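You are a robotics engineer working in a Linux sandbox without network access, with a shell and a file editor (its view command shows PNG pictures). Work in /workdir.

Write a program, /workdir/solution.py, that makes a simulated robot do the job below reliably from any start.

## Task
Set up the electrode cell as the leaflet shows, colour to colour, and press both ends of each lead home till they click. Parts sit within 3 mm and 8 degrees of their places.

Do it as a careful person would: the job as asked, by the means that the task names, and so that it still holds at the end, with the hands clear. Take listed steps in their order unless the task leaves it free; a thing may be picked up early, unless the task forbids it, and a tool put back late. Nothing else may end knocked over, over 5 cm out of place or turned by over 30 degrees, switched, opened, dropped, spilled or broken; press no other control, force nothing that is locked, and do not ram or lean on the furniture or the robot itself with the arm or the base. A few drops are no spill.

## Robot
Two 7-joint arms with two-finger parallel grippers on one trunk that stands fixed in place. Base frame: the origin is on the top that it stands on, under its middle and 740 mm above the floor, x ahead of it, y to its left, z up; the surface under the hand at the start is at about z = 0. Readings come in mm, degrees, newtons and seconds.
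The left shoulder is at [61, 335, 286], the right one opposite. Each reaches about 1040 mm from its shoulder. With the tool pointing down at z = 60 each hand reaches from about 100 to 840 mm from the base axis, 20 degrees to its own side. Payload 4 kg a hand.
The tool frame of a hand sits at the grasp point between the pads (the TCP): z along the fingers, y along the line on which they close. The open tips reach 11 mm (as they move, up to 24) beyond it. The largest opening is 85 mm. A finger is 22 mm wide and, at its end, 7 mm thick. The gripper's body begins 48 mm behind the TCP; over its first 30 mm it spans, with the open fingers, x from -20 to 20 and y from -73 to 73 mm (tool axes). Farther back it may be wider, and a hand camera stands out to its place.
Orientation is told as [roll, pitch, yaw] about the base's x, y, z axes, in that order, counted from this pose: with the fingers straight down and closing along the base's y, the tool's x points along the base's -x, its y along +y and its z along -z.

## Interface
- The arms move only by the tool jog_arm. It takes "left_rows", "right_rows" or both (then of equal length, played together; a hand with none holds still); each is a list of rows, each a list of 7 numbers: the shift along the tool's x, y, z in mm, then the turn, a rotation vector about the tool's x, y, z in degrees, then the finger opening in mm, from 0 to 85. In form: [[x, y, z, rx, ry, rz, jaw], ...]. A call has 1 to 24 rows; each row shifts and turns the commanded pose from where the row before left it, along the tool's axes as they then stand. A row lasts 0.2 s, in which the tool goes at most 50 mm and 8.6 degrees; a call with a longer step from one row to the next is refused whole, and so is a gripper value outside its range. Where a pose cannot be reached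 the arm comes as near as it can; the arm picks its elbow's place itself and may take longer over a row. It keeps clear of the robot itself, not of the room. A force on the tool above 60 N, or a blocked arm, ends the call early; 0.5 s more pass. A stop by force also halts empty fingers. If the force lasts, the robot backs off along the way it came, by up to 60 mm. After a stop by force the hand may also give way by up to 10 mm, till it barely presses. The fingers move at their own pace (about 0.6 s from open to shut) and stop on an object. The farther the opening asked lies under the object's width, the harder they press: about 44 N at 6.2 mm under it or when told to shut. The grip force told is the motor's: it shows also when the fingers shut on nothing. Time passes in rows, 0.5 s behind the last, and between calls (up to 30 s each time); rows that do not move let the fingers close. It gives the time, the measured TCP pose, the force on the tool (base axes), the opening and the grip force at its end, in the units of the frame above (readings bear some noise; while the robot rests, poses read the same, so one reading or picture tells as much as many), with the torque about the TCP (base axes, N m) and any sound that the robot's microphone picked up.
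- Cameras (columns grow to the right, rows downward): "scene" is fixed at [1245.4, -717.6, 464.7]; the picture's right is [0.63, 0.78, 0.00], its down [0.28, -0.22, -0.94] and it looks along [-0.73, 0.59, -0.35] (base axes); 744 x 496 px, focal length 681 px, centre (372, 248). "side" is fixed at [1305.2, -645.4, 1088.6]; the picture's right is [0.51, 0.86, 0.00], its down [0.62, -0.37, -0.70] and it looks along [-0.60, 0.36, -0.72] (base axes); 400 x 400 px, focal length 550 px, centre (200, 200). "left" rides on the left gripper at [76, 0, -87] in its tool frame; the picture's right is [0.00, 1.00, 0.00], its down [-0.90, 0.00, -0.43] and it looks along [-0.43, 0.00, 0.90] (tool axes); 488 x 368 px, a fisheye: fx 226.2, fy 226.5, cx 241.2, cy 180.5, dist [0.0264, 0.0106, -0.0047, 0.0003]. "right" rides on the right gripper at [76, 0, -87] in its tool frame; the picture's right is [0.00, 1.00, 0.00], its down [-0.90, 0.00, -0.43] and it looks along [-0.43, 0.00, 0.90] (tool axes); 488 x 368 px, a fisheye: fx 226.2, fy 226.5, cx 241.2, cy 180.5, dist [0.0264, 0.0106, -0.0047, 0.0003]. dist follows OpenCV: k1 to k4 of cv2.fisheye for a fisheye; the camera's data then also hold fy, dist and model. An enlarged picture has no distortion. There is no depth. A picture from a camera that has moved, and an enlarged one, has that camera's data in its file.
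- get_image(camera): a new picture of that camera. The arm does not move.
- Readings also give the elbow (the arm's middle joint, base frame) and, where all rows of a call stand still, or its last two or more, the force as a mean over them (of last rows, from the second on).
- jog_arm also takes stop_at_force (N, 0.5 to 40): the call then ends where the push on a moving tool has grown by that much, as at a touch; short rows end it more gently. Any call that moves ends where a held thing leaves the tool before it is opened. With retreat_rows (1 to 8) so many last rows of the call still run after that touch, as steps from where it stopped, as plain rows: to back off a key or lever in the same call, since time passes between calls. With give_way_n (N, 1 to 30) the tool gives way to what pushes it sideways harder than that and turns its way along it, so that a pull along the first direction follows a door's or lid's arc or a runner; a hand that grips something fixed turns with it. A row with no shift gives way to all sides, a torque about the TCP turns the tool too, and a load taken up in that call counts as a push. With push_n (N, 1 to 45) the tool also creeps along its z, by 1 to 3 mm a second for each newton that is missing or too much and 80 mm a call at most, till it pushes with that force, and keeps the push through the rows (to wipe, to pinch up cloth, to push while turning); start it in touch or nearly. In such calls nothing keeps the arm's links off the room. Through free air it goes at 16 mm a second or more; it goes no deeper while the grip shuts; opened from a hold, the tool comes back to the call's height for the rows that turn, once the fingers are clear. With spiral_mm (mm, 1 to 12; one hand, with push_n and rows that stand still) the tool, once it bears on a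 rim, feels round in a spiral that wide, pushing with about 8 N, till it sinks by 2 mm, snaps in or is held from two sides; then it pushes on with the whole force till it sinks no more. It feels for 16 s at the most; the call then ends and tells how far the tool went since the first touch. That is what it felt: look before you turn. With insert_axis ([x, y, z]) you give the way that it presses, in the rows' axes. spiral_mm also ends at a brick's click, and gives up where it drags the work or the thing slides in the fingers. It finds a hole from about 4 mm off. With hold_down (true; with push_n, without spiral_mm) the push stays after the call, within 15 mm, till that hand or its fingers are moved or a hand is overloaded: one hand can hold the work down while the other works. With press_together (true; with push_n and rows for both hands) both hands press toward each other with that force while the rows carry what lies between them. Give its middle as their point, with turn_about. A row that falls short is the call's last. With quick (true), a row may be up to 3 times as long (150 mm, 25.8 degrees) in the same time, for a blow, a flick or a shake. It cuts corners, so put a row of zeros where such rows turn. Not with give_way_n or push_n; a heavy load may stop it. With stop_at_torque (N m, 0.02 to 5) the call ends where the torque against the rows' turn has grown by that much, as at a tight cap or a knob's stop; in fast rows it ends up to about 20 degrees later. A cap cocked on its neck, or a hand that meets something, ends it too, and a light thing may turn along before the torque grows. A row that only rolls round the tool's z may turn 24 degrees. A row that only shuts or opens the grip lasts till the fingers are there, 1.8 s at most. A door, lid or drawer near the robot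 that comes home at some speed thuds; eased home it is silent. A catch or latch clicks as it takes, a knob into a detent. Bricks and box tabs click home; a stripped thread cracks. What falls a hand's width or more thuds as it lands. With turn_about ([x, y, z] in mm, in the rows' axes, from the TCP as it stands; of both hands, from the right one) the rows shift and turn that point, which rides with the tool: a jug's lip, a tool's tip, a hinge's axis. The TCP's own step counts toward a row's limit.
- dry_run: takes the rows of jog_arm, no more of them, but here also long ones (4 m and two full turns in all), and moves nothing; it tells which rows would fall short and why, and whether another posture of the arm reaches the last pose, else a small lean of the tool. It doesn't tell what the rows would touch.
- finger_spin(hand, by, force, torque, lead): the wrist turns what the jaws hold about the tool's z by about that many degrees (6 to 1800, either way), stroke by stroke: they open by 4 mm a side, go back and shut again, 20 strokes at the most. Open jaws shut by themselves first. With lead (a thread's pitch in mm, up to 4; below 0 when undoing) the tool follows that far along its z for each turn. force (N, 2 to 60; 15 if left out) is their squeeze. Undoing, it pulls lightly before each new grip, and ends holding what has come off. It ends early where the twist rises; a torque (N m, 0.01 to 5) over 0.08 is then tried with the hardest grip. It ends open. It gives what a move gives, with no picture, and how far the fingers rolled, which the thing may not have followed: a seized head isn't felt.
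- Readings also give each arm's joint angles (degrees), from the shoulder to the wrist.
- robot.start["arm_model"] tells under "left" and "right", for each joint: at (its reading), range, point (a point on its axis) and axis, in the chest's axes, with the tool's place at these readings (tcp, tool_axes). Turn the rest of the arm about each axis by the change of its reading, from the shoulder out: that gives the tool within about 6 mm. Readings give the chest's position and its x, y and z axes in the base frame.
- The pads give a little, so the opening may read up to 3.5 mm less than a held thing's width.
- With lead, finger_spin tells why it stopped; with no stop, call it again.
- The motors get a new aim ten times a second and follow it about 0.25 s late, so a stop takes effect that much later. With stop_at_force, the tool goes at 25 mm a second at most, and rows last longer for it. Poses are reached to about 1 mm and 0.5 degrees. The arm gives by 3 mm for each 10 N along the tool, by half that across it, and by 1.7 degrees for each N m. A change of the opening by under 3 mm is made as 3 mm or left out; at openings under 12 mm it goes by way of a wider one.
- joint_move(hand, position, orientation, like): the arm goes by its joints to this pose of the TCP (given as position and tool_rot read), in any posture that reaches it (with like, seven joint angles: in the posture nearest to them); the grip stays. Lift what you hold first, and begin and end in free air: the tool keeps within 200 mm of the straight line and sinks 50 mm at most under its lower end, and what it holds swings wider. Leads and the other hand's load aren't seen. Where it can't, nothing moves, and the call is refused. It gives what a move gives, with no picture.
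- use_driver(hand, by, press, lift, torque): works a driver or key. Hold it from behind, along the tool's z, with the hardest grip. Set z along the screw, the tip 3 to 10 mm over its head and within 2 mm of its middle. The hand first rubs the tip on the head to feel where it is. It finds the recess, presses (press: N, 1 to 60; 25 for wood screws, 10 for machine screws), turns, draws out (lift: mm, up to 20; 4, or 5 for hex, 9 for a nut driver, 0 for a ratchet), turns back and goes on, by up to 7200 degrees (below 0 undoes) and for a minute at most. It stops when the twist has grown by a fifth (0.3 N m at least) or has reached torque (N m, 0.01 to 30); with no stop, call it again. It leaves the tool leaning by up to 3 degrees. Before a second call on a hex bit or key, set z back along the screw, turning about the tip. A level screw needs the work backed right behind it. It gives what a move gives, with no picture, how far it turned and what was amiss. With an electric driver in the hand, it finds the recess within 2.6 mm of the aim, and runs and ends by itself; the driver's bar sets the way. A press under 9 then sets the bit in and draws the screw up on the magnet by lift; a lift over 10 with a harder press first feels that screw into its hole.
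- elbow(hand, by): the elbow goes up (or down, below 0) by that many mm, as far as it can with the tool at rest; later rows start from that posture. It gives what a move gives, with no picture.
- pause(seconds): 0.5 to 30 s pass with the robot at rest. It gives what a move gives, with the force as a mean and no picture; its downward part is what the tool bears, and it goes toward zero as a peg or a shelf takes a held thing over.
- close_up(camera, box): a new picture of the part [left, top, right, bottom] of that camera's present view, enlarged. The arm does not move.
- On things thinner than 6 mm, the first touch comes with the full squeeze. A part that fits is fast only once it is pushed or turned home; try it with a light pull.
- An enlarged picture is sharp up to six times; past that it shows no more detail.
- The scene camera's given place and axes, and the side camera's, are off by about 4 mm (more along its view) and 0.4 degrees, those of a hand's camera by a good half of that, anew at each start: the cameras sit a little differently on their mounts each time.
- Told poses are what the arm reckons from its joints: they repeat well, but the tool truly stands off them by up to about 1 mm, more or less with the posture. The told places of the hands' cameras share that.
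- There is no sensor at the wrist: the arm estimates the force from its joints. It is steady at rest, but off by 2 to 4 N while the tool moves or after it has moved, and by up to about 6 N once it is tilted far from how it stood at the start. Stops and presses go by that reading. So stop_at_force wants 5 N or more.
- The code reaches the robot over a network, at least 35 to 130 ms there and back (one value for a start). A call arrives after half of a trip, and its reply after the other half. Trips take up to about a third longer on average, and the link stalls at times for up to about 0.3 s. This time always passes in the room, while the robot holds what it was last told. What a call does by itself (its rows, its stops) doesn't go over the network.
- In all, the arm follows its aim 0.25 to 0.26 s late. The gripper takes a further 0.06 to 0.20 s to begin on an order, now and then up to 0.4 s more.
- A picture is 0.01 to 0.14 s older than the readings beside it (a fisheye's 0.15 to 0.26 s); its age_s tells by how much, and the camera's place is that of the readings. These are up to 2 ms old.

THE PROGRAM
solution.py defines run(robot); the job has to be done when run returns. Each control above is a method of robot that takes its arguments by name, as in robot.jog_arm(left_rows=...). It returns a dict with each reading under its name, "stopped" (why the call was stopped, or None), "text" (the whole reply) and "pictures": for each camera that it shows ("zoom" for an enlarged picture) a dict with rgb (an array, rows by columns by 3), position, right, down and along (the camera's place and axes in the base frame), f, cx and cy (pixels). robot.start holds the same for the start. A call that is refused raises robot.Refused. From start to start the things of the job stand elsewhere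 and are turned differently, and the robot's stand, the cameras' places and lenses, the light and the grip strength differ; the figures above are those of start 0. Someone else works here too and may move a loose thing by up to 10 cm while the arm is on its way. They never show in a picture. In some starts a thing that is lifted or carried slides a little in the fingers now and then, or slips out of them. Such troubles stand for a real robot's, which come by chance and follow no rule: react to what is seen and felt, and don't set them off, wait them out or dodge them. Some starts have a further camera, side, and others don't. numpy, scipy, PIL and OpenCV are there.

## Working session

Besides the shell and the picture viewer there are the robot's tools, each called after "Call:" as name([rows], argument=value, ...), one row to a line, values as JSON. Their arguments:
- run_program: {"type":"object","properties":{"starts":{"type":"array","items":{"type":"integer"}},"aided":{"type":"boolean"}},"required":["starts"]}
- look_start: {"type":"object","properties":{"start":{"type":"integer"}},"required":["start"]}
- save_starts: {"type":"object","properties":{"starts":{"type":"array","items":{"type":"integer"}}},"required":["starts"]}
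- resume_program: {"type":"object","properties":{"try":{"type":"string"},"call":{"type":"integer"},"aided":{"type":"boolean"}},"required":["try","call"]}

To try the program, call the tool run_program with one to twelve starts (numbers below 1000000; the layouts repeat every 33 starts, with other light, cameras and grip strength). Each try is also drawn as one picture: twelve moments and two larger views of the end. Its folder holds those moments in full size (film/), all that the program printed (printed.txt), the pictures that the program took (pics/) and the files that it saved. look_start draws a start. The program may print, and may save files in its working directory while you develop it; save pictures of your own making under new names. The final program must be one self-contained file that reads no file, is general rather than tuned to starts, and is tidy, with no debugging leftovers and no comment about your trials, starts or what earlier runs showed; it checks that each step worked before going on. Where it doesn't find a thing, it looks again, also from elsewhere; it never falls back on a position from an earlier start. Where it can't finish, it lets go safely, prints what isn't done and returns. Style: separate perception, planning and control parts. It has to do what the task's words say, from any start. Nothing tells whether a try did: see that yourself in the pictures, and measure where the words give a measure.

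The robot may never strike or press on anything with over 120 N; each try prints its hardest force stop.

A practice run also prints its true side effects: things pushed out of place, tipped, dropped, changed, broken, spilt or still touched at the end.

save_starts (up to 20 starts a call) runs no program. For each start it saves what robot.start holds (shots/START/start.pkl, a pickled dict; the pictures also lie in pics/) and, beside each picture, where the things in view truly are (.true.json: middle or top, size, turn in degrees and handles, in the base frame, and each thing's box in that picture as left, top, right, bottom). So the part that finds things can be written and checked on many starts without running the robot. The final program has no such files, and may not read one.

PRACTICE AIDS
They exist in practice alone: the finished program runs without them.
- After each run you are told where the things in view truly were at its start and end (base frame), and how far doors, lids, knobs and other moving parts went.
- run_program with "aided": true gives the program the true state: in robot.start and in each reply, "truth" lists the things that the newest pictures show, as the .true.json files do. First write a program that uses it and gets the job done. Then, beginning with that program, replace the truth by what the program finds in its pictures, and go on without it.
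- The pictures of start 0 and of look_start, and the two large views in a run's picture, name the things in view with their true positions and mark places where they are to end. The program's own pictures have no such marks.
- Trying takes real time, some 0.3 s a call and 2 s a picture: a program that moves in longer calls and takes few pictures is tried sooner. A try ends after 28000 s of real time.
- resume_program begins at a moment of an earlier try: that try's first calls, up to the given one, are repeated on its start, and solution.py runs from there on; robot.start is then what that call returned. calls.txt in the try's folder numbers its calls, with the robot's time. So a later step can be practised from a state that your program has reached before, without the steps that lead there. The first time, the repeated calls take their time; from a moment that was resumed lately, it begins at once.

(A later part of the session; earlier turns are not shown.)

```bash
cd /workdir; cat src/h_worker.py
```

```text
class Helper:
    """The other hand. It waits out of the way, looks from the side at a connector that is being put on,
    and holds the potentiostat while a plug is pushed in."""

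    def __init__(self, hand, working_hand, scene):
        self.hand, self.working_hand, self.scene = hand, working_hand, scene

    def world(self, without=()):
        world = self.scene.obstacles(without, other_arm=False)
        world.solids += self.working_hand.solids()
        return world

    def travel(self, stations, posture):
        try:
            return self.hand.travel(self.world(), stations, posture, self.scene.cruise())
        finally:
            self.scene.other_arm = self.hand.solids()

    def park(self):
        hand, world = self.hand, self.world()
        tools = pose([300, -270 * self.scene.open_side, 500], DOWN @ turn(Z, np.arange(0, 360, 30.0)))
        postures, cost = hand.arm.best_postures(tools[:, None], world)
        cost += squeeze(world.room(tools, hand_spheres(85)) - 20) + abs(postures - hand.joints).max(-1)
        any(self.travel([tools[i]], postures[i]) for i in cheapest(cost)[:4])

    def look(self, target, **wishes):
        """A picture of a place at the working hand's fingertips, if there is a way to see it."""
        hand = self.hand
        for distance in (270, 350):
            for tool, posture in plan_view(hand.arm, self.world(), hand.joints, target, distance, (40, 55, 30), spare=70, **wishes):
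                if self.travel([tool], posture):
                    return hand.picture(target, 45)
        return None

    @contextmanager
    def holding(self, advance):
        """Bear down on the potentiostat, clear of the working hand as that goes on by the advance."""
        hand, scene = self.hand, self.scene
        try:
            hand.grip(0)
            room = self.world(["potentiostat"])
            room.solids += placed(pose(advance), self.working_hand.solids())
            places = carry(scene.poses["potentiostat"], block([30, 70, 110], [15, 40], [84]))
            for tool, posture in plan_touch(hand.arm, room, places):
                if self.travel([backed(tool, 30), tool], posture):
                    if not hand.feel(backed(tool, -6), 2.5):
                        hand.hold_down(25)
                    break
            yield
        finally:
            hand.go(backed(hand.aim, 40), 15)
            self.park()


class Worker:
    """Takes parts and puts them where they belong."""

    def __init__(self, hand, helper, scene, observer):
        self.hand, self.helper, self.scene, self.observer = hand, helper, scene, observer
        self.held = None                # the part's pose in the tool frame
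        self.source = None              # the tool pose and the posture at which it was taken
        self.width = 0.0                # and the opening then

    def travel(self, stations, posture, world=None, cruise=None):
        if not self.hand.travel(world or self.scene.obstacles(), stations, posture, self.scene.cruise() if cruise is None else cruise):
            raise Trouble("the hand finds no way")

    @contextmanager
    def gripping(self, tool, gape):
        """Come the last of the way to a pose with open fingers; should the grip go wrong, open and back out."""
        hand = self.hand
        try:
            hand.feel(hand.line_up(tool, axis(tool, 2), (36, 20)))
            if gap(hand.pose, tool)[0] > 2.5:
                raise Trouble("something is under the fingers")
            yield
        except Trouble:
            self.scene.misses.append(tool)
            if hand.jaw < gape:
                hand.feel(tool)
                hand.grip(gape)
            hand.go(backed(tool, HOVER), 10)
            raise

    def lift(self, height):
        """Go straight up, unless what is held is caught on something."""
        top = shifted(self.hand.aim, height * Z)
        if not any(self.hand.feel(top, 5, 12) for _ in range(2)):
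            raise Trouble("the load is caught")

    def take(self, name, plan):
        """Grip a part and lift it clear."""
        hand, scene, how = self.hand, self.scene, HANDLING[sort_of(name)]
        expected = scene.poses[name]
        tool = expected @ plan.grasp
        hand.grip(plan.gape)
        self.travel([backed(tool, HOVER), tool], plan.pick_posture)
        if not self.observer.refine(name):
            scene.misses.append(tool)
            raise Trouble(f"the {name} isn't where it was")
        tool = shifted(tool, (origin(scene.poses[name]) - origin(expected)) * [1, 1, 0])
        with self.gripping(tool, plan.gape):
            hand.grip(how.hold)
            if not how.width - 3.5 < hand.opening < how.width + 1.5 + plan.gape - how.gape:
                raise Trouble(f"the fingers don't hold the {name}")
            held, self.width = centred(name, invert(hand.pose) @ scene.poses[name]), min(hand.opening, how.width)
            self.lift(how.lift + 10)
        self.held, self.source, hand.load = held, (tool, plan.pick_posture), load_spheres(name, held)
        del scene.poses[name]
        scene.unrack(name)
        self.check_grip(name)

    def holds(self, name):
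        """Whether the part is in the fingers; if it has slipped out, it is taken to lie below them."""
        how = HANDLING[sort_of(name)]
        if self.held is not None and self.hand.opening < (how.width + how.hold) / 2 - 0.5:
            self.scene.lose(name, origin(self.hand.pose @ self.held))
            self.held = self.hand.load = None
        return self.held is not None

    def check_grip(self, name):
        if not self.holds(name):
            raise Trouble(f"the {name} has slipped out")
        if name != "magnet" and self.hand.opening < self.width - 2:
            raise Trouble(f"the {name} has slid to the edge of the pads")

    def let_go(self, name, opening, then=None):
        """Open, perhaps close again above what has dropped, and back out. Then open so that nothing stays in the fingers."""
        hand = self.hand
        self.scene.poses[name] = hand.pose @ self.held
        hand.grip(opening)
        self.held = hand.load = None
        if then:
            hand.rest()
            hand.grip(then)
        hand.go(backed(hand.aim, 20), 7)
        hand.go(backed(hand.aim, 30))
        if sort_of(name) in TAILS:
            hand.grip(45)

    def put_down(self, name, tool, posture):
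        """Carry the held part to a free spot, where the tool has this pose, and leave it there."""
        hand, lift = self.hand, HANDLING[sort_of(name)].lift
        self.travel([shifted(tool, (lift + 10) * Z), tool], posture, self.scene.tethered(name))
        if not self.holds(name):
            raise Trouble(f"the {name} has slipped out")
        with suppress(Trouble):                           # a part that has swung in the fingers touches early
            hand.feel(shifted(hand.line_up(tool, -Z, (lift + 4, lift)), -1.5 * Z), 2)
        hand.ease(-Z)
        self.let_go(name, hand.opening + 12)

    def put_back(self, name):
        """Leave the part where it was taken from; if there is no way there, below the hand."""
        with suppress(Trouble):
            if self.holds(name):
                self.put_down(name, *self.source)
        if self.holds(name):
            self.hand.feel(shifted(self.hand.aim, (self.source[0][2, 3] - self.hand.aim[2, 3]) * Z), 5)
            self.let_go(name, self.hand.opening + 12)

    def fetch(self, name, plan):
        self.take(name, plan)
        self.put_down(name, plan.goal @ invert(self.held), plan.place_posture)

    def hoist(self, name, plan):
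        """Lift an end of a lead by its cable, and lay it out elsewhere."""
        hand, scene = self.hand, self.scene
        hand.grip(CORD_GAPE)
        self.travel([backed(plan.tool, HOVER), plan.tool], plan.pick_posture)
        with self.gripping(plan.tool, CORD_GAPE):
            hand.grip(0)
            self.lift(50)
            if hand.opening < 0.8:
                raise Trouble("the fingers don't hold the cable")
        try:
            world, height = scene.tethered(name, plan.hang - 2 * KINDS[name].size, [name]), max(plan.hang + 60, 190)
            hand.feel(hand.arm.raised(hand.aim, height), 5, 12)
            hand.load = np.array([[*(hand.aim[2, :3] * -depth + 20 * Z), 15] for depth in np.arange(15, plan.hang - 15, 20)])
            self.travel([hand.arm.raised(plan.touchdown, height), plan.touchdown, plan.release], plan.place_posture, world, 0)
            hand.rest(1.5)
            hand.feel(plan.touchdown, 5, 10)
            hand.feel(plan.release, 5, 10)
        finally:
            scene.lose(name, origin(hand.pose) + origin(plan.touchdown - plan.release) * 0.7)
            hand.load = None
            hand.grip(30)
            hand.go(backed(hand.aim, 50), 15)

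    def lay_out(self, name, plan):
        """Lift a lead clear by its connector and let its plug down in the open. Otherwise the plug would be
        dragged against the potentiostat."""
        hand, scene, plug_name = self.hand, self.scene, ends_of(colour_of(name))[0]
        for tool, posture in plan_layout(hand.arm, scene, name, self.held, plan):
            if hand.travel(scene.obstacles(), [tool], posture, scene.cruise()):
                self.check_grip(name)
                scene.poses[plug_name] = pose(carry(tool @ self.held, DROOP) * [1, 1, 0]) @ KINDS[plug_name].rests[0].attitude
        if hand.aim[2, 3] > DANGLE:
            hand.rest(3)
            hand.go(shifted(hand.aim, (DANGLE - 10 - hand.aim[2, 3]) * Z), 15)

    def present(self, name, plan):
        """Carry the held part to just before its seat. Gives the tool pose at which it is in there, and the way in."""
        scene, observer, how = self.scene, self.observer, HANDLING[sort_of(name)]
        for _ in range(3):
            tool, way = plan.goal @ invert(self.held), -axis(plan.goal, 2)
            self.travel([shifted(tool, -(how.entry + STANDOFF) * way), tool], plan.place_posture, scene.tethered(name))
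            self.check_grip(name)
            seat, before = scene.seat(name), self.held
            self.held = observer.sight(name, before, self.helper) if sort_of(name) in TAILS else observer.in_hand(name, before)
            self.hand.load = load_spheres(name, self.held)
            if np.less(gap(before, self.held), (6, 6)).all():
                return shifted(plan.goal, origin(scene.seat(name) - seat)) @ invert(self.held), way
            plan = self.replan(name)
        raise Trouble(f"the {name} keeps moving in the fingers")

    def replan(self, name):
        """A way into its seat for a part as it is held now."""
        plan = plan_seat(self.hand.arm, self.scene, name, invert(self.held), self.hand.joints)
        if plan.cost == np.inf:
            raise Trouble(f"the {name} has moved in the fingers")
        return plan

    def steadied(self, name, advance):
        return self.helper.holding(advance) if sort_of(name) == "plug" else nullcontext()

    def insert(self, name, plan):
        """Carry the held part to its seat, put it in and let go. Tells whether it clicked."""
        hand, how = self.hand, HANDLING[sort_of(name)]
        tool, way = self.present(name, plan)
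        start, clicks = hand.aim, hand.link.clicks
        with self.steadied(name, origin(tool - start)):
            try:
                (self.mate if sort_of(name) in TAILS else self.push_in)(name, tool, way)
            except Trouble:
                self.scene.misses.append(tool)
                hand.go(start, 5)
                raise
            self.let_go(name, how.leave, 12 if name == "magnet" else None)
        return hand.link.clicks > clicks

    def push_in(self, name, tool, way):
        """Take the tool along the way to the pose at which the held part is in its seat."""
        hand, how = self.hand, HANDLING[sort_of(name)]
        home = hand.line_up(tool, way, (how.entry + 9, how.entry + 3))
        if name == "magnet":
            hand.feel(home, 2)
        else:
            hand.feel(shifted(home, 4 * way), 2)
            if origin(tool - hand.pose) @ way > 2:
                hand.seek(way)
            hand.ease(way)
        if origin(tool - hand.pose) @ way > 2.5:
            raise Trouble(f"the {name} doesn't go in")

    def mate(self, name, tool, way):
        """Find the seat of the held end by light touches round where it is expected, and push it in."""
        hand, how = self.hand, HANDLING[sort_of(name)]
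        inside = 0.8 * how.entry + 0.3
        for touch in range(4 if sort_of(name) == "connector" else 8):
            goal = shifted(tool, frame(way, X + Z) @ heading(137.5 * touch) * 1.15 * np.sqrt(touch))
            hand.go(shifted(goal, -(how.entry + 13) * way), 5)
            hand.go(shifted(hand.line_up(goal, way, (how.entry + 8, how.entry + 3)), -(how.entry + 1.5) * way))
            idle = hand.force
            hand.press(shifted(goal, -(inside - 1) * way), way, idle, 6, 1.5)
            self.check_grip(name)
            if origin(goal - hand.pose) @ way < inside:
                hand.press(shifted(goal, 4 * way), way, idle, 30)
                hand.rest()
                return hand.ease(way)
            hand.go(shifted(hand.aim, -10 * way), 5)
        raise Trouble(f"the {name} doesn't go in")

    def press_home(self, name):
        """Press on an end that is in its seat; tells whether it clicked, or is as far in as it goes."""
        hand, way, clicks = self.hand, -axis(self.scene.seat(name), 2), self.hand.link.clicks
        gape, hold = (18, 7) if sort_of(name) == "plug" else (0, 0)
        hand.grip(gape)
        for tool, posture in plan_press(hand.arm, self.scene, name):
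            start = shifted(tool, -12 * way)
            if hand.travel(self.scene.obstacles(), [backed(start, HOVER), start], posture, self.scene.cruise()):
                with self.steadied(name, origin(tool - hand.pose)):
                    with self.gripping(start, gape):
                        hand.grip(hold)
                    firm = hand.press(shifted(tool, 5 * way), way, hand.force, 32)
                    hand.rest()
                    hand.go(shifted(hand.pose, -4 * way), 5)
                    hand.grip(gape)
                    hand.go(backed(hand.aim, HOVER), 10)
                return firm or hand.link.clicks > clicks
        return False

    def drag(self, opening, start, end, posture):
        """Touch the magnet's top with a fingertip, and drag it along. One that leans is touched early."""
        hand = self.hand
        hand.grip(opening)
        self.travel([backed(start, HOVER), start], posture)
        aim, idle = hand.line_up(start, axis(start, 2), (52, 46)), hand.force
        hand.feel(backed(aim, -3), 2)
        if -3 < hand.pose[2, 3] - start[2, 3] < 14:
            hand.press(shifted(start, -3 * Z), -Z, idle, 5, 1)
            for _ in range(4):
                rest = origin(end - hand.pose) * [1, 1, 0]
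                if norm(rest) > 0.5:
                    hand.go(shifted(hand.aim, rest), 2)
        hand.go(backed(hand.aim, 8), 4)
        hand.go(backed(hand.aim, HOVER), 15)
```

```bash
cd /workdir; cat src/e_plan.py
```

```text
class Handling(NamedTuple):
    """How a kind of part is gripped, by its round body, and put in."""
    width: float
    body: tuple                         # the stretch of its axis that the pads may hold
    bite: float                         # how much of that they should
    steepest: float                     # how far the fingers may lean from that axis as it goes in
    gape: float                         # the opening to come with, the one to hold with and the one to let go with
    hold: float
    leave: float
    lift: float                         # how far it is lifted clear
    entry: float                        # how far it goes into its seat
    mouth: float                        # how far the seat's mouth lies behind the seated part's origin


HOVER = 60.0                            # the hand takes a last look from so far before a grasp
STANDOFF = 16.0                         # and with the part so far before its seat's mouth
STRADDLE = 40.0                         # the opening with one finger inside the glass and one outside
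TOPPLE = 14.0                           # how far the top of a magnet on its rim is dragged to tip it over
DANGLE = 400.0                          # how far a lead reaches down from its connector
DROOP = np.array([32.0, 0, 0])          # where it hangs then, in the connector's frame
CORD_GAPE = 16.0                        # the opening to come to a cable with
HANDLING = {
    "glass": Handling(56, (25, 60), 22, 30, 72, 52, 66, 15, 11, 11),
    "magnet": Handling(19, (0, 11), 6.5, 0, 29, 14, 21, 15, 45, 45),
    "lid": Handling(60, (8, 22), 12, 30, 76, 55, 70, 15, 10, 8),
    "electrode": Handling(12, (-14, 14), 17, 105, 22, 6, 18, 48, 44, -14),
    "connector": Handling(15, (-10.5, 10.5), 13, 105, 22, 5, 21, 25, 10, -15),
    "plug": Handling(12, (-7, 14), 19, 105, 20, 3, 18, 25, 14, -14),
}


def centred(name, held):
    """How a round part lies in the tool frame once the pads have closed on its sides or its ends."""
    along = axis(held, 2)
    flat = unit(along * (Y if abs(along[1]) > 0.75 else X + Z))
    place = middle(name, held) if name != "lid" else origin(held)
    R = turn(unit(np.cross(along, flat)), angle(along, flat))
    return pose(place * [1, 0, 1], R) @ shifted(held, -place)


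def load_spheres(name, held):
    """Spheres round a part that lies so in the tool frame."""
    rows = []
    for T, half, _ in placed(held, KINDS[name].solids):
        radius = min(half)
        spans = [np.linspace(radius - h, h - radius, int(np.ceil((h - radius) / radius * 1.5)) + 1) for h in half]
        rows += [(*centre, radius) for centre in carry(T, block(*spans))]
    return np.array(rows)


def covered(G, stations, tip):
    """Which of these places on a part's axis the pads cover."""
    line = carry(invert(G), stations[:, None] * Z)
    return (abs(line[..., 0]) < 10.5) & (line[..., 2] < tip - 1.5) & (line[..., 2] > tip - 30)


def grasps(name, T, least=0.45):
    """Tool poses on a part, in its own frame, and how poor a hold each gives."""
    how, upright = HANDLING[sort_of(name)], is_upright(T)
    low, high = how.body
    if upright:
        rolls, stations = np.arange(0, 180, 15), high - np.array([0.5, 0.75][:1 + (name != "magnet")]) * how.bite
    else:                                                 # close level with the table
        rolls, stations = np.degrees(np.arctan2(T[2, 1], T[2, 0])) + np.array([0, -10, 10]), np.arange(low - 6, high + 7, 2)
    roll, tilt, station, flip = grid(rolls, np.arange(-150, 151, 15), stations, [0, 180])
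    keep = abs(tilt) <= (45 if upright else 150)
    roll, tilt, station, flip = roll[keep], tilt[keep], station[keep], flip[keep]
    G = pose(station[:, None] * Z, turn(Z, roll) @ turn(Y, tilt) @ DOWN @ turn(Z, flip))
    tools, tip = T @ G, tip_reach(how.width)
    down = -tools[:, 2, 2]
    corner = 11 * abs(tools[:, 2, 0]) + (how.gape / 2 + 7) * abs(tools[:, 2, 1])
    floor = T[2, 3] - (how.width / 2 if not upright else 100 if sort_of(name) == "electrode" else 0)
    depth = np.minimum(np.interp(abs(tilt), [0, 90], [how.bite / 2, 7]),
                       (tools[:, 2, 3] - corner - floor - 2) / np.maximum(down, 0.05))
    G = G @ pose((depth - tip)[:, None] * Z)
    held = 0.5 * covered(G, np.arange(low + 0.25, high, 0.5), tip).sum(1)
    weight = 12 if sort_of(name) in TAILS and least > 0.3 else 4        # what is to click needs a firm hold
    cost = weight * (1 - np.minimum(held / (0.88 * how.bite - 0.5), 1)) + (1 - down) + 5 * abs(tools[:, 2, 1])
    keep = (held >= least * how.bite) & (down > 0.45)
    G, cost = G[keep], cost[keep]
    own = Obstacles(KINDS[name].solids[1:], -np.inf)
    cost += squeeze(np.minimum(*(own.room(G, hand_spheres(w)) for w in (how.gape, how.width))) + 0.5) / 2
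    return G[np.isfinite(cost)], cost[np.isfinite(cost)]


def squeeze(room):
    """The cost of having so little room."""
    return np.where(room > 0.3, 4 * np.exp(-np.maximum(room, 0) / 2.5), np.inf)


def backed(tools, distance):
    return tools @ pose(-distance * Z)


def cheapest(cost, likeness=None):
    """The indices of the finite costs, lowest first; of those that are alike, only the lowest."""
    order = np.argsort(cost)[:np.isfinite(cost).sum()]
    if likeness is None or not len(order):
        return order
    return order[np.sort(np.unique(np.round(likeness[order]), axis=0, return_index=True)[1])]


def manner(name, G):
    """What tells grasps apart as a part goes in: their roll doesn't, unless the part's own does."""
    return np.c_[G[:, 2, 0] * 10, G[:, 2, 2] * 10, G[:, 2, 3] / 2, G[:, 0, :2] * 10 * (name == "lid"),
                 G[:, 0, :3] * (sort_of(name) == "connector")]


def reach_costs(arm, world, tools, gape):
    """Postures and costs to come to these tool poses with open fingers, and to lift from them."""
    postures, cost = arm.best_postures(np.stack([backed(tools, HOVER), tools, shifted(tools, 50 * Z)], 1), world)
    live = np.isfinite(cost)
    cost[live] += 2 * squeeze(np.min([world.room(backed(tools[live], d), hand_spheres(gape)) for d in (0, 20, HOVER)], 0))
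    return postures, cost


def shunned(scene, tools):
    """The cost of trying again much like what went wrong."""
    return sum(5 * np.exp(-(distance / 30) ** 2 - (degrees / 20) ** 2)
               for distance, degrees in (gap(miss, tools) for miss in scene.misses))


def tangle(tools, gape, strands):
    """The cost of the cables and ends that would get under the open fingers, or between them and be snagged."""
    cost = np.zeros(len(tools))
    for places, snag in strands:
        local, radii = carry(invert(tools), places[:, :3]), places[:, 3]
        behind = tip_reach(gape) + 1 + radii - local[..., 2]
        x, y = abs(local[..., 0]) - radii, abs(local[..., 1]) - radii - gape / 2
        within = (behind > 0) & (x < np.interp(behind, [36, 46], [12, 22]))
        between, under = within & (y < 0), within & (y > -2 * radii) & (y < np.interp(behind, [0, 8, 38, 48], [8, 14, 15, 36]))
        flat, thick = places[:, 2] < 4.5, radii > 3.6
        cost += np.maximum(between * np.where(flat, min(0.3 * snag, 5), snag),
                           under * np.where(thick, 12, np.where(flat, 1, max(3, snag / 6)))).max(-1, initial=0)
    return cost


def pick_costs(arm, scene, name, tools, gape):
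    """Postures and costs to take a part from where it is with the hand at these poses."""
    world = scene.obstacles([name], -5)
    postures, cost = reach_costs(arm, world, tools, gape)
    live = np.isfinite(cost)
    lifted = np.min([world.room(shifted(tools[live], height * Z), hand_spheres(gape - 6)) for height in (18, 36, 54)], 0)
    cost[live] += squeeze(lifted + 1) + shunned(scene, tools[live]) + tangle(tools[live], gape, scene.strands(name))
    return postures, cost


def is_overhung(scene, name):
    """Whether a loose end of a lead would catch on something as it is lifted."""
    if sort_of(name) not in TAILS:
        return False
    spheres = load_spheres(name, scene.poses[name])
    return scene.obstacles([name], -5).clearance(spheres[:, :3] + np.arange(15, 70, 8)[:, None, None] * Z, spheres[:, 3]).min() < -1


def seat_costs(arm, scene, name, G, goals):
    """Postures and costs to put a part, gripped so, into each of the goals."""
    host, how = SEATS[name][0], HANDLING[sort_of(name)]
    world = scene.obstacles([name, host if host != "potentiostat" else "glass"], -5)
    tools = goals @ G
    before = shifted(tools, axis(goals[0], 2) * (how.entry + STANDOFF))
    postures, cost = arm.best_postures(np.stack([before, tools, backed(tools, 40)], 1), world)
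    if angle(axis(G, 2), -Z) > how.steepest + 1:
        cost += np.inf
    live = np.isfinite(cost)
    if live.any():
        closed, open_ = hand_spheres(how.width), hand_spheres(how.leave)
        cost[live] += squeeze(np.min([world.room(before[live], closed), world.room(tools[live], closed),
                                      *(world.room(backed(tools[live], d), open_) for d in (0, 15, 40))], 0))
        cost[live] += shunned(scene, tools[live]) + 4 * np.exp(-np.maximum(scene.stubs().room(tools[live], closed), 0) / 4)
    return postures, cost


def seat_options(scene, name):
    """The poses that a part may take in its seat, and their costs."""
    sort, seat = sort_of(name), scene.seat(name)
    goals = seat @ spin(Z, np.arange(0, 360, 360 if sort == "lid" else 5 if sort == "connector" else 10))
    cost = np.zeros(len(goals))
    if sort == "magnet":                                  # the fingers don't reach the glass's floor
        goals = shifted(goals, 14 * Z)
    if sort == "connector":                               # its cable should run clear of the others, toward its plug
        cable = carry(goals, TAILS[sort] + np.arange(-7, 33, 4)[:, None] * X)
        for other in (other for other in CONNECTORS if other != name):
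            weight, width = (5, 12) if other in scene.seated else (14, 18)
            hindrance = weight * np.exp(-(norm((cable - origin(scene.seat(other)))[..., :2]).min(1) / width) ** 2)
            cost += hindrance - hindrance.min()
        plug_at = origin(scene.seat(name.replace("connector", "plug")) @ pose(150 * Z))
        cost += (angle(axis(goals, 0), (plug_at - origin(seat)) * [1, 1, 0]) / 130) ** 2
    return goals, cost


class Plan(NamedTuple):
    cost: float = np.inf                # infinity if there is no way
    grasp: np.ndarray = None            # the tool in the part's frame
    gape: float = 0.0
    pick_posture: np.ndarray = None
    goal: np.ndarray = None             # the part's pose
    place_posture: np.ndarray = None


def plan_seat(arm, scene, name, grasp, posture):
    """The best way for a part that is gripped so to go into its seat, from about this posture."""
    goals, goal_costs = seat_options(scene, name)
    postures, cost = seat_costs(arm, scene, name, grasp, goals)
    cost += goal_costs + 0.5 * abs(postures - posture).max(1)
    return Plan(cost.min(), grasp, HANDLING[sort_of(name)].gape, posture, goals[cost.argmin()], postures[cost.argmin()])


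def plan_install(arm, scene, name):
    """The best way to take a part from where it is to its seat."""
    T, best = scene.poses[name], Plan()
    G, hold_costs = grasps(name, T)
    if not len(G) or is_overhung(scene, name):
        return best
    picks, costs = pick_costs(arm, scene, name, T @ G, HANDLING[sort_of(name)].gape)
    costs += hold_costs
    for i in cheapest(costs, manner(name, G)):
        if costs[i] + 0.5 < best.cost:
            plan = plan_seat(arm, scene, name, G[i], picks[i])
            best = min(best, plan._replace(cost=plan.cost + costs[i]), key=lambda one: one.cost)
    return best


def free_spots(scene, name):
    """Places on the table before the potentiostat to put a part down on, and the cost of how hemmed in they are."""
    x, y = grid(np.arange(-190, 171, 60), [-140, -180, -215])
    places, world = carry(scene.poses["potentiostat"], np.c_[x, y, 0 * x]) * [1, 1, 0], scene.tethered(name, 0, [name])
    places = places[norm(places - world.leash[0]) < world.leash[1]]
    room = Obstacles(world.solids, -np.inf).distance(places + 8 * Z) - KINDS[name].size
    cost = 2 * np.exp(-room / 25) + (name not in PLUGS) * np.exp((abs(places[:, 1]) - TABLE[1][1] + 90) / 30)
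    for colour in LEADS:
        ends = [origin(scene.poses[end]) * [1, 1, 0] for end in ends_of(colour) if end in scene.poses and end != name]
        if ends:
            cost += 4 * np.exp(-norm(places[:, None] - np.linspace(ends[0], ends[-1], 20)).min(1) / 35)
    return places[room > 10], cost[room > 10]


def handy_poses(arm, scene, name):
    """Poses on the free spots, and the costs of taking a part from them to its seat. Once the end of a lead
    is let go, its cable may roll it level and turn it a little."""
    T, how, world = scene.poses[name], HANDLING[sort_of(name)], scene.obstacles([name], -5)
    places, crowding = free_spots(scene, name)
    if is_upright(T):
        height, R = T[2, 3] - scene.ground(name), T[:3, :3]
    else:
        height, R = how.width / 2, frame(axis(T, 2) * [1, 1, 0], axis(T, 0))
    level = frame(R[:, 2], R[:, 0] * [1, 1, 0]) if abs(R[2, 0]) < 0.7 else R
    spots, yaws = places[:, None] + height * Z, turn(Z, np.arange(0, 360, 30))
    poses, settled = (pose(spots, yaws @ attitude).reshape(-1, 4, 4) for attitude in (R, level))
    goals, goal_costs = seat_options(scene, name)
    G, hold_costs = grasps(name, pose(height * Z, level))
    kinds = cheapest(hold_costs, manner(name, G))[:60]
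    rest = np.array([hold_costs[i] + (seat_costs(arm, scene, name, G[i], goals)[1] + goal_costs).min() for i in kinds])
    cost = np.full(len(poses), np.inf)
    for i in cheapest(rest)[:4 * bool(len(poses))]:
        cost = np.minimum(cost, rest[i] + reach_costs(arm, world, settled @ G[kinds[i]], how.gape)[1])
    cost = cost.reshape(-1, len(yaws))
    cost = 0.5 * cost + 0.25 * sum(np.minimum(np.roll(cost, side, 1), cost + 6) for side in (-1, 1))
    return poses, (cost + crowding[:, None]).ravel()


def plan_fetch(arm, scene, name, poses, onward):
    """The best way to put a part down in one of the handy poses. For that any hold will do, also one by its
    ends or a skew one, in which the closing fingers turn it. The cost is that of going on from there,
    or that of the grip if it is greater."""
    T, how, world = scene.poses[name], HANDLING[sort_of(name)], scene.obstacles([name], -5)
    G, hold_costs = grasps(name, T, 0.2)
    if not len(G) or not np.isfinite(onward).any() or is_overhung(scene, name):
        return Plan()
    poses, onward = poses[np.isfinite(onward)], onward[np.isfinite(onward)]
    distance, degrees = gap(T, poses)
    stations = np.arange(-30.0, 30)
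    pads = covered(G, stations, tip_reach(how.width))
    off_middle = abs(pads @ stations) / pads.sum(1)
    holds = [(0, 0)] if is_upright(T) else [(0, skew) for skew in (0, -15, 15, -30, 30, -45, 45)]
    holds += [(90, skew) for skew in (0, -15, 15, -30, 30) if len(holds) > 1 and sort_of(name) == "connector"]
    best, lowest = Plan(), np.inf
    for across, skew in holds:
        K, gape = spin(T[2, :3], across + skew), how.gape + across / 12 + 32 * np.sin(np.radians(abs(skew)))
        picks, costs = pick_costs(arm, scene, name, T @ K @ G, gape)
        costs += hold_costs + (skew / 22) ** 2 + across / 90 + (off_middle / 2) ** 2 * bool(across or skew)
        costs += squeeze(np.minimum(Obstacles(KINDS[name].solids, -np.inf).room(K @ G, hand_spheres(gape)) + 2,
                                    Obstacles(KINDS[name].solids[1:], -np.inf).room(K @ G, hand_spheres(gape - 7)) + 2))
        grips = spin(T[2, :3], across) @ G
        for i in cheapest(costs, np.c_[G[:, :3, 2] * 10, G[:, :3, 0]])[:3]:
            if costs[i] + onward.min() < lowest:
                postures, cost = reach_costs(arm, world, poses @ grips[i], gape)
                cost += costs[i] + onward + distance / 250 + degrees / 90 + 0.5 * abs(postures - picks[i]).max(1)
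                if cost.min() < lowest:
                    j, lowest = cost.argmin(), cost.min()
                    best = Plan(max(onward[j], costs[i] - 2), K @ G[i], gape, picks[i], poses[j], postures[j])
    return best


class Hoist(NamedTuple):
    """A way to move an end of a lead by its cable."""
    cost: float = np.inf
    tool: np.ndarray = None             # the pose to grip the cable at
    pick_posture: np.ndarray = None
    hang: float = 0.0                   # how far the end dangles below the fingers
    touchdown: np.ndarray = None        # the pose at which it meets the table again
    release: np.ndarray = None          # and the one at which it lies there
    place_posture: np.ndarray = None


def plan_hoist(arm, scene, name, cord, whole=False):
    """The best way to lift an end that the fingers can't get at, and to lay it out on a free spot;
    or to lift the whole lead from there, and to lay out its other end."""
    world, tip = scene.obstacles([name], -5), tip_reach(CORD_GAPE)
    sure = np.flatnonzero((cord.lengths > 10) & (cord.errors < 4))
    which, tilt, bearing, roll = grid(sure, [0, 20, 40], np.arange(0, 360, 45), np.arange(0, 360, 22.5))
    which, R = which.astype(int), turn(Z, bearing) @ turn(Y, tilt) @ DOWN @ turn(Z, roll)
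    askew = abs(cord.directions[which, None] @ R)[:, 0]
    corner = 11 * abs(R[:, 2, 0]) + (CORD_GAPE / 2 + 7) * abs(R[:, 2, 1])
    depth = np.minimum(8.0, (cord.places[which, 2] + 1.5 - corner) / -R[:, 2, 2])
    keep = (askew[:, 1] < 0.4) & (askew[:, 2] < 0.8) & (depth > 1.5) & ((tilt > 0) | (bearing == 0))
    which, tools = which[keep], backed(pose(cord.places[which], R), (tip - depth)[:, None])[keep]
    spots, crowding = free_spots(scene, name)
    if not len(tools) or not len(spots):
        return Hoist()
    own = scene.cables[colour_of(name)]
    strands = [(own[own[:, 3] > 3.6], 14), *scene.strands(name)[2:]]
    picks, costs = reach_costs(arm, world, tools, CORD_GAPE)
    costs += (3 * askew[keep, 1] + (8 - depth[keep]) / 4 + (cord.lengths / 30 + cord.errors / 3)[which]
              + shunned(scene, tools) + tangle(tools, CORD_GAPE, strands)
              + squeeze(np.min([world.room(shifted(tools, height * Z), hand_spheres(0)) for height in (20, 40, 60)], 0)))
    spot, yaw = grid(range(len(spots)), np.arange(0, 360, 45))
    crowding += 3 * np.exp(-norm(spots - origin(scene.poses[name])) / 60)
    spots, crowding = spots[spot.astype(int)], crowding[spot.astype(int)]
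    toward_cell, best = unit((origin(scene.seat("glass")) - spots) * [1, 0.2, 0]), Hoist()
    for i in cheapest(costs, which[:, None] // 3)[:4]:
        length, R = cord.lengths[which[i]], turn(Z, yaw) @ tools[i, :3, :3]
        hang = DANGLE - length if whole else length + 2 * KINDS[name].size
        touchdown = pose(spots + (hang + tip) * Z, R)
        release = pose(spots + (hang - KINDS[name].size) * toward_cell + (tip + 14) * Z, R)
        world = scene.tethered(name, length, [name])
        postures, cost = arm.best_postures(np.stack([touchdown, release, backed(release, 50)], 1), world)
        cost += (costs[i] + crowding + abs(postures - picks[i]).max(1) + angle(heading(yaw), X) / 90
                 + squeeze(np.min([world.room(T, hand_spheres(CORD_GAPE)) for T in (touchdown, release)], 0) / 4))
        if cost.min() < best.cost:
            j = cost.argmin()
            best = Hoist(cost[j], tools[i], picks[i], hang, touchdown[j], release[j], postures[j])
    return best


def plan_layout(arm, scene, name, held, plan):
    """Tool poses and postures to lift a lead by its connector, from above its plug, and to let the plug down
    on a free spot. They are near to the pose and the posture in which the connector goes onto its electrode."""
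    plug_name, world = ends_of(colour_of(name))[0], scene.obstacles()
    spots, crowding = free_spots(scene, plug_name)
    x, y, _ = carry(invert(scene.poses["potentiostat"]), spots).T
    places = list(spots[cheapest(crowding + abs(x + 130) / 200 + abs(y + 215) / 30)[:1]])
    if plug_name in scene.poses:
        places.insert(0, origin(scene.poses[plug_name]))
    stops, over_origin = [], shifted(plan.goal, -carry(plan.goal, DROOP)) @ invert(held)
    for place in (place + (DANGLE + 180) * Z for place in places):
        wished = pose(place, turn(Z, np.arange(0, 360, 15.0))) @ over_origin
        tools = np.array([arm.raised(T, 0) for T in wished])
        postures, cost = arm.best_postures(np.stack([tools, shifted(tools, -190 * Z)], 1), world)
        cost += gap(tools, wished)[0] / 30 + abs(postures - plan.place_posture).max(1) + squeeze(world.room(tools, hand_spheres(15)) / 4)
        stops += [(tools[i], postures[i]) for i in cheapest(cost)[:1]]
    return stops


def plan_touch(arm, world, places):
    """The tool pose and the posture to bear down on one of these places with closed fingertips."""
    which, tilt, bearing, roll = grid(range(len(places)), [0, 15, 30], np.arange(0, 360, 45), np.arange(0, 360, 45))
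    R = turn(Z, bearing) @ turn(Y, tilt) @ DOWN @ turn(Z, roll)
    corner = 11 * abs(R[:, 2, 0]) + 7 * abs(R[:, 2, 1])
    tools = backed(pose(places[which.astype(int)] + corner[:, None] * Z, R), tip_reach(0))
    postures, cost = arm.best_postures(np.stack([backed(tools, HOVER), tools], 1), world)
    cost += tilt / 30 + squeeze(np.min([world.room(backed(tools, d), hand_spheres(0)) for d in (0, HOVER)], 0) / 8)
    return [(tools[i], postures[i]) for i in cheapest(cost)[:6]]


def plan_press(arm, scene, name):
    """Tool poses and postures at which an end is pressed home: by a connector's top, or by the
    shoulder of a plug, with the fingers round its tail."""
    if name in CONNECTORS:
        return plan_touch(arm, scene.obstacles([name, SEATS[name][0]]), carry(scene.poses[name], 10.5 * Z)[None])
    seat, world = scene.seat(name), scene.obstacles([name])
    tools = pose(carry(seat, (14 + 11) * Z) + (tip_reach(7) - 8) * Z, frame(-Z, axis(seat, 2) * [[1], [-1]]))
    postures, cost = arm.best_postures(np.stack([backed(tools, HOVER), tools], 1), world)
    return [(tools[i], postures[i]) for i in cheapest(cost)]


def plan_topple(arm, scene):
    """How to tip over a magnet that stands on its rim: closed fingertips drag its top toward the more open side.
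    Gives the opening, the tool poses at both ends of the stroke, and the posture."""
    T, world = scene.poses["magnet"], scene.obstacles(["magnet"])
    top, ways = middle("magnet", T) + 9.5 * Z, axis(T, 2) * [[1], [-1]]
    way = ways[Obstacles(world.solids, -np.inf).distance(top + 25 * ways).argmax()]
    for tool, posture in plan_touch(arm, world, top[None]):
        return 0, tool, shifted(tool, TOPPLE * way), posture
    raise Trouble("no finger gets at the magnet")


def plan_nudge(arm, scene):
    """How to drag the magnet toward the middle of the glass, or off its rim, with one fingertip on its top while
    the other finger stays outside the wall. Gives the same as plan_topple."""
    T = scene.poses["magnet"]
    glass, magnet = origin(scene.poses["glass"]), middle("magnet", T)
    stroke = glass - magnet if is_upright(T) else np.copysign(TOPPLE, (glass - magnet) @ axis(T, 2)) * axis(T, 2)
    bearing, flip, lean, radius, share = grid(np.arange(0, 360, 15), [0, 180], [3, 8], np.arange(2, 14), [1, 0.7, 0.5, 0.3])
    spheres, half = hand_spheres(STRADDLE), share[:, None] * stroke * [0.5, 0.5, 0]
    edges = pose(glass + heading(bearing) * radius[:, None] + (15 if is_upright(T) else 23) * Z,
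                 turn(Z, bearing - 90) @ turn(X, -lean) @ DOWN)         # of the fingertip, halfway along
    midway = edges @ pose([0, STRADDLE / 2, -tip_reach(STRADDLE)]) @ spin(Z, flip)
    strokes = np.stack([shifted(midway, -half), shifted(midway, half)], 1)
    beside = abs(carry(invert(shifted(edges, -half)), magnet))
    off_top = np.hypot(np.maximum(beside[:, 0] - 10, 0), beside[:, 1])
    points = carry(strokes, spheres[0]) - glass
    wall = np.hypot(norm(points[..., :2]) - 26.5, np.maximum(points[..., 2] - 58.5, 0)) - 1.5 - spheres[1]
    world = scene.obstacles(["glass", "magnet"])
    postures, cost = arm.best_postures(strokes, world)
    cost += (squeeze(wall.min((1, 2))) + squeeze(world.room(strokes, spheres).min(1)) + 4 * (1 - share)
             + squeeze((7.5 if is_upright(T) else 4.5) - off_top))
    if cost.min() == np.inf:
        raise Trouble("no finger gets at the magnet")
    return STRADDLE, *strokes[cost.argmin()], postures[cost.argmin()]
```

```bash
cd /workdir; cat src/c_things.py
```

```text
# ---- The things of the job. Each has a frame whose z points up as it stands, or back as it goes in ----

LEADS = ("blue", "green", "red")
CONNECTORS, PLUGS = ([f"{colour} {end}" for colour in LEADS] for end in ("connector", "plug"))
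HOLES = {"yellow": (-13.4, 13.4), "blue": (13.4, 13.4), "red": (13.4, -13.4), "green": (-13.4, -13.4)}
SOCKETS = {"green": 28.0, "red": 70.0, "blue": 112.0}
RACK = {"red": -60.0, "yellow": -20.0, "green": 20.0, "blue": 60.0}
RING = np.array([-75.0, 0, 35])         # the middle of the ring's floor on the potentiostat
TAILS = {"connector": [17.0, 0, 4.7], "plug": [0.0, 0, 23]}           # where the cable leaves each end of a lead
CABLE = 340.0                           # how far apart those ends may be taken
TABLE = ((-60.0, 1100.0), (-420.0, 420.0))

# Where each part belongs, in the order of the leaflet: on which thing, and how in that thing's frame.
SEATS = {
    "glass": ("potentiostat", pose(RING)),
    "magnet": ("glass", pose([0, 0, 4])),
    "lid": ("potentiostat", pose(RING + 52 * Z)),
    **{f"{colour} electrode": ("lid", pose([x, y, 36])) for colour, (x, y) in HOLES.items()},
    **{f"{colour} connector": (f"{colour} electrode", pose([0, 0, 24.5])) for colour in LEADS},
    **{f"{colour} plug": ("potentiostat", pose([SOCKETS[colour], -74.3, 48], turn(X, 90))) for colour in LEADS},
}


class Rest(NamedTuple):
    """One way in which a thing may rest, and the round mark by which it is spotted then."""
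    attitude: np.ndarray                # its pose, with the mark straight above the origin
    height: float                       # of the mark
    look: str
    radius: float
    inner: float = 0.0                  # of a mark that is a ring
    turns: int = 1                      # how many headings to try
    reach: float = 6.0
    spread: tuple = (4, 4, 1, 0.3, 0.3, 15)


class Kind(NamedTuple):
    model: list
    solids: list                        # its body first
    rests: list
    size: float                         # radius of a ball that holds it
    enough: float = 0.42                # the share of its outline that shows it beyond doubt


def lying(colour, radius):
    return Rest(pose(radius * Z, turn(Y, 90)), radius, colour, 8, turns=8, spread=(5, 5, 2, 8, 8, 25))


def electrode(colour):
    radius, look, top = (2.6, "light", 26) if colour == "yellow" else (1.7, "yellow", 24)
    return Kind([(rod(-14 * Z, 14 * Z, 5.9), colour), (rod(14 * Z, top * Z, radius), look)],
                [post(-14 * Z, 14 * Z, 6), post(-58 * Z, -14 * Z, 3), post(14 * Z, top * Z, radius)],
                [Rest(pose(68 * Z), 72, colour, 7, spread=(4, 4, 1.5, 1, 1, 0.01)), lying(colour, 6)], 30)


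def holder(colours):
    """The holder with these electrodes in it."""
    heads = [(rod([RACK[c], 0, 54], [RACK[c], 0, 82], 5.9), c) for c in colours]
    return Kind([(block([-82, 82], [-20.5, 20.5], [54]), "light"), *heads],
                [box([-83, 83], [-22, 22], [0, 55]), box([-89, 89], [-36, 36], [0, 10])],
                [Rest(pose(-RACK[c] * X), 72, c, 7, 0, 30, 10, (5, 5, 1, 0.1, 0.1, 8)) for c in colours[:2]], 100, 0.3)


def connector(colour):
    return Kind([(rod(-10.5 * Z, 10.5 * Z, 7.5), colour)],
                [post(-10.5 * Z, 10.5 * Z, 7.5), post([7, 0, 4.7], [17, 0, 4.7], 2.4)],
                [lying(colour, 7.5), Rest(pose(10.5 * Z), 12, colour, 8, spread=(4, 4, 2, 5, 5, 0.01))], 20)


def plug(colour):
    return Kind([(rod(-14 * Z, 14 * Z, 6), colour), (rod(14 * Z, 23 * Z, 3.6, 2.3), colour),
                 (rod(-27.5 * Z, -14 * Z, 1.7), "light")],
                [post(-14 * Z, 14 * Z, 6), post(-28 * Z, -14 * Z, 1.8), post(14 * Z, 24 * Z, 3)], [lying(colour, 6)], 30)


KINDS = {
    "potentiostat": Kind(
        [(rod(RING, RING + 11 * Z, 34.3), "dark"), (disc(RING + 11 * Z, 28.5), "pale"),
         (block([-139.4, 30], [-59.7, 59.7], [35]), "light"), (block([0, 139.4], [-59.7, 59.7], [83.5]), "light")],
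        [box([-140, 140], [-60, 60], [0, 35]), box([0, 140], [-60.5, 60], [0, 84]), post(RING, RING + 11 * Z, 34.5),
         post([-75, 45, 35], [-75, 45, 111], 4)],
        [Rest(pose([75, 0, 0]), 46, "dark", 34.3, 28.5, 24, 20, (6, 6, 0.3, 0.05, 0.05, 10))], 160),
    "leaflet": Kind(
        [(np.array([[x, y, z] for x in (-210, 210) for y, z in ((-96, 2), (56, 263))], float), "light")],
        [(pose([0, -20, 132], turn(X, -30.2)), np.array([214, 8, 156]), False), box([-214, 214], [-50, 100], [0, 70]),
         box([-214, 214], [10, 100], [0, 180])],
        [], 260),
    "holder": holder(list(HOLES)),
    "glass": Kind(
        [(disc(60 * Z, 28), "pale"), (disc(60 * Z, 25), "dim")], [post(0 * Z, 60 * Z, 28)],
        [Rest(pose(), 60, "pale", 28.3, 24.7, reach=4, spread=(4, 4, 1, 0.3, 0.3, 0.01))], 45),
    "magnet": Kind(
        [(np.r_[rod(1 * Z, 10 * Z, 9.5), rod(0 * Z, 11 * Z, 8.4)], "light")], [post(0 * Z, 11 * Z, 9.5)],
        [Rest(pose(), 8, "light", 10, spread=(4, 4, 1, 0.3, 0.3, 0.01)),
         Rest(pose([-5.5, 0, 9.5], turn(Y, 90)), 12, "light", 9, turns=7, spread=(4, 4, 1, 0.3, 0.3, 20))], 15, 0.6),
    "lid": Kind(
        [(rod(8 * Z, 22 * Z, 30), "light"), *((block([4.7 * s, 9.4 * s], [28, 52.7], [14, 22]), "light") for s in (-1, 1)),
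         *((disc([x, y, 22], 9), colour) for colour, (x, y) in HOLES.items())],
        [post(0 * Z, 22 * Z, 30), box([-10, 10], [25, 53], [13, 22])],
        [Rest(pose(), 20, "light", 30, turns=12, reach=8)], 55),
    **{f"{colour} electrode": electrode(colour) for colour in HOLES},
    **{f"{colour} connector": connector(colour) for colour in LEADS},
    **{f"{colour} plug": plug(colour) for colour in LEADS},
}
RINGS = {colour: (disc([x, -60.5, 48], 11.2, Y), colour) for colour, x in SOCKETS.items()}
FRONT = [*RINGS.values(), KINDS["potentiostat"].model[-1]]
GLASS_FLOOR = [(disc(4 * Z, 25), "dim")]
MAGNET_IN_GLASS = [(KINDS["magnet"].model[0][0], "pale")]


def stub_scores(body, colour, views, stubs):
    """How well the views bear out a cable, from -1 to 1, on each of these rows of places beside a connector's body."""
    score = 0
    for view in views:
        free = np.ones(view.size[::-1], np.uint8)
        cv2.fillConvexPoly(free, cv2.convexHull(np.int32(view.project(carry(body, rod(-11 * Z, 11 * Z, 8))))), 0)
        x, y = np.moveaxis(np.clip(view.project(stubs), 0, view.size - 1).astype(int), -1, 0)
        cables = sum((1 + (lead == colour)) * view.sample(LOOKS[lead][0], stubs) for lead in LEADS)
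        score = score + (free[y, x] * (cables - 1)).mean(1) / len(views)
    return score


def find_tail(body, colour, views):
    """Turn a connector's body so that its tail is where the views show one. Also tells how much
    better that is than a tail at the other end."""
    flip, roll = grid([0, 180], np.arange(0, 360, 6))
    poses = body @ spin(X, flip) @ spin(Z, roll)
    along, around = grid(np.arange(-9.0, 2), np.arange(0, 360, 45))
    score = stub_scores(body, colour, views, carry(poses, TAILS["connector"] + along[:, None] * X + 1.2 * heading(around)[:, [2, 0, 1]]))
    best = score.argmax()
    return poses[best], score[best] - 1.3 * max(score[flip != flip[best]].max(), 0)


def is_wedged(body, colour, views):
    """Whether a cable leaves its connector on two opposite sides: it is then folded back under the body."""
    roll, station, slant = grid(np.arange(0, 360, 10), np.arange(-9.0, 10, 2), [-30, 0, 30])
    roots = 7.5 * heading(roll) + station[:, None] * Z
    score = stub_scores(body, colour, views, carry(body, roots[:, None] + np.arange(1.5, 11)[:, None] * heading(roll, slant)[:, None]))
    return score[angle(heading(roll), heading(roll[score.argmax()])) > 120].max() > 0.3


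def find_leaflet(views, open_side):
    """The leaflet is too large for one view: try it everywhere along the wall, against all of them."""
    x, y, yaw = grid(np.arange(150, 960, 24), np.arange(60, 380, 20), np.arange(-42, 43, 7))
    guesses = pose(np.c_[x, -open_side * y, 0 * x], turn(Z, yaw + 90 + 90 * open_side))
    model = KINDS["leaflet"].model
    places, outward, _ = outline(model, np.array([0, -500, 420]), 32)
    score = 0
    for view in views:
        inside, outside = (carry(guesses, places + side * outward) for side in (-18, 18))
        step = np.log((view.sample(0, inside) + 15) / (view.sample(0, outside) + 15))
        score = score + (np.tanh(2 * step) * view.shows(inside) * view.shows(outside)).sum(1)
    return best_fit(model, views, guesses[np.argsort(score)[-3:]], (15, 15, 1, 0.1, 0.1, 5), 25)


def sort_of(name):
    return name.split()[-1]


def colour_of(name):
    return name.split()[0]


def ends_of(colour):
    return [f"{colour} plug", f"{colour} connector"]


def middle(name, T):
    return carry(T, KINDS[name].model[0][0].mean(0))


def is_upright(T):
    return abs(T[2, 2]) > 0.7


def around(place, reach):
    return [(place[i] - reach, place[i] + reach) for i in (0, 1)]


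class Scene:
    """Where the things are believed to be."""

    def __init__(self, open_side):
        self.open_side, self.kinds, self.poses = open_side, dict(KINDS), {}
        self.seated, self.racked = set(), list(HOLES)
        self.hints = {}                 # where to look first for things whose pose isn't known
        self.doubtful = set()           # ends of leads that are too covered to tell how they lie
        self.wedged = set()             # connectors that lie on a tight fold of their cable
        self.cables = {}                # by colour, places on the leads round the end that was inspected last
        self.other_arm = []
        self.misses = []                # tool poses at which taking a part, or putting it in, went wrong
        self.fixed = [post([60, y, 0], [60, y, 335], 52) for y in (-330, 330)]          # the robot's own columns
        self.fixed += [post(0 * Z, 150 * Z, 75), post(0 * Z, 1000 * Z, 30), box([-430, -230], [-999, 999], [0, 1500]),
                       box([-999, 2000], sorted([-420 * open_side, -620 * open_side]), [0, 1500])]      # and the walls

    def solids(self, names):
        return [solid for name in names if name in self.poses for solid in placed(self.poses[name], KINDS[name].solids)]

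    def obstacles(self, without=(), floor=0.0, other_arm=True):
        unknown = [] if "leaflet" in self.poses else [box([150, 1150], [-600, 600], [0, 270])]
        things = self.solids(name for name in self.poses
                             if name not in without and (name in self.seated or sort_of(name) not in TAILS))
        return Obstacles(self.fixed + self.other_arm * other_arm + unknown + things, floor)

    def tethered(self, name, hang=0.0, without=()):
        """The obstacles for a hand that holds a part, or holds its cable so far from it."""
        world = self.obstacles(without)
        for other in self.seated.intersection(ends_of(colour_of(name))) if sort_of(name) in TAILS else []:
            world.leash = origin(self.poses[other]), CABLE - hang
        return world

    def cruise(self):
        """The height above which no cable hangs."""
        return 175.0 if any(sort_of(name) == "connector" for name in self.seated) else 0.0

    def ground(self, name):
        """The height of what a thing stands on."""
        line = self.poses[name][:3, 3] * [1, 1, 0] + np.arange(0.5, self.poses[name][2, 3] + 2)[:, None] * Z
        return float((Obstacles(self.solids(["potentiostat", "holder"])).distance(line) < 0).sum())

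    def note(self, name, T):
        """Put a thing down as being at this pose; what it carries goes along."""
        for part in self.seated:
            if SEATS[part][0] == name:
                self.note(part, T @ invert(self.poses[name]) @ self.poses[part])
        self.poses[name] = T
        if name == "holder":
            self.poses.update({f"{colour} electrode": T @ pose([RACK[colour], 0, 68]) for colour in self.racked})

    def lose(self, name, place):
        if name not in ("potentiostat", "holder"):        # those stay in the way till they are found
            self.poses.pop(name, None)
        self.hints[name] = place * [1, 1, 0]

    def unrack(self, name):
        self.racked = [colour for colour in self.racked if f"{colour} electrode" != name]
        self.kinds["holder"] = holder(self.racked)

    def seat(self, name):
        host, seat = SEATS[name]
        return self.poses[host] @ seat

    def is_proud(self, name):
        """Whether an end of a lead was seen to stand out of its seat."""
        return (invert(self.seat(name)) @ self.poses[name])[2, 3] > (3.5 if name in PLUGS else 2.5)

    def stubs(self):
        """The first stretch of cable of each connector that is on, where that is still straight."""
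        return Obstacles([solid for name in self.seated.intersection(CONNECTORS)
                          for solid in placed(self.poses[name], [post(TAILS["connector"], TAILS["connector"] + 21 * X, 2)])], -np.inf)

    def strands(self, name):
        """Places on the leads that may get in the way as this part is taken, with the cost of snagging them.
        The least tug at a cable that hangs from the cell pulls the lid off."""
        if sort_of(name) not in TAILS:
            return []
        own = self.cables[colour_of(name)]
        own = own[Obstacles(self.solids([name]), -np.inf).distance(own[:, :3]) > 7]
        return [(own[own[:, 3] <= 3.6], 1.5), (own[own[:, 3] > 3.6], 14),
                *((self.cables[colour], 60 if f"{colour} connector" in self.seated else 14) for colour in LEADS if colour != colour_of(name))]

    def cord(self, name, views):
        """How the cable runs from an end of a lead."""
        tails = self.poses[name][None]
        if sort_of(name) == "connector" and name in self.doubtful:
            flip, roll = grid([0, 180], np.arange(0, 360, 15))
            tails = tails @ spin(X, flip) @ spin(Z, roll)
        return trace_cable(colour_of(name), views, Obstacles(self.solids(["potentiostat", name])),
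                           carry(tails, TAILS[sort_of(name)]), axis(tails, 2 if sort_of(name) == "plug" else 0))

    def find_ends(self, colour, views):
        """Note the loose ends of a lead that are among the places on it; gives their names."""
        loose, found = [name for name in ends_of(colour) if name not in self.seated], {}
        seats = Obstacles([solid for name in (*ends_of(colour), f"{colour} electrode")
                           for solid in placed(self.seat(name), KINDS[name].solids)], -np.inf)
        thick = self.cables[colour]
        thick = thick[(thick[:, 3] > 3.6) & (seats.distance(thick[:, :3]) > 6)]
        attitudes = frame(np.r_[heading(*grid(np.arange(0, 360, 45), [0, -40, 40])), [Z, -Z]], [0.3, 0.5, 0.1])
        for _ in range(3):
            if len(thick):
                near = norm(thick[:, :3] - thick[thick[:, 3].argmax(), :3]) < 25
                guesses, thick = pose(thick[near, :3].mean(0), attitudes), thick[~near]
                fits = {name: best_fit(KINDS[name].model, views, guesses, (4, 4, 4, 20, 20, 20), 6) for name in loose}
                name = max(loose, key=lambda name: fits[name][1])
                if fits[name][1] > found.get(name, 0.3):
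                    self.poses[name], found[name] = fits[name]
        for name, share in found.items():
            margin = np.inf
            if sort_of(name) == "connector":
                self.poses[name], margin = find_tail(self.poses[name], colour, views)
                (self.wedged.add if is_wedged(self.poses[name], colour, views) else self.wedged.discard)(name)
            (self.doubtful.add if margin < 0.08 or share < KINDS[name].enough else self.doubtful.discard)(name)
        return list(found)

    def search(self, name, views, area=TABLE, most=4):
        """Where in the views a thing may be, as (pose, share of its outline seen), best first."""
        kind, found = self.kinds[name], []
        others = [other for other in self.poses if other != name]
        screens = Obstacles(self.fixed + self.solids(other for other in others if other in self.seated
                                                     or other == "leaflet" or "electrode" in other and name != "holder"))
        supports = Obstacles(self.solids(other for other in others if other in ("potentiostat", "holder")))
        for rest in kind.rests:
            marks = [(*spot, view) for view in views for spot in spots(view, rest.look, rest.height, rest.radius, rest.inner, area)]
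            tried = 0
            for _, place, view in sorted(marks, key=lambda mark: -mark[0]):
                ray = np.linspace(place, view.eye, 200)
                if tried == most or screens.distance(ray[6:], 5).min() < 2:
                    continue
                inside = np.flatnonzero(supports.distance(ray - rest.height * Z + Z, 5) < 0) if rest.height < 30 else []
                if len(inside) and supports.distance(ray, 5).min() < 0:         # it lies on top of something
                    place = ray[inside[-1]]
                guesses = pose(place - rest.height * Z, turn(Z, np.arange(rest.turns) * 360 / rest.turns)) @ rest.attitude
                found.append(best_fit(kind.model, [view], guesses, rest.spread, rest.reach))
                tried += 1
        found.sort(key=lambda one: -one[1])
        return [(T, share) for i, (T, share) in enumerate(found)
                if all(norm(origin(T) - origin(better)) > 12 for better, _ in found[:i])]
```

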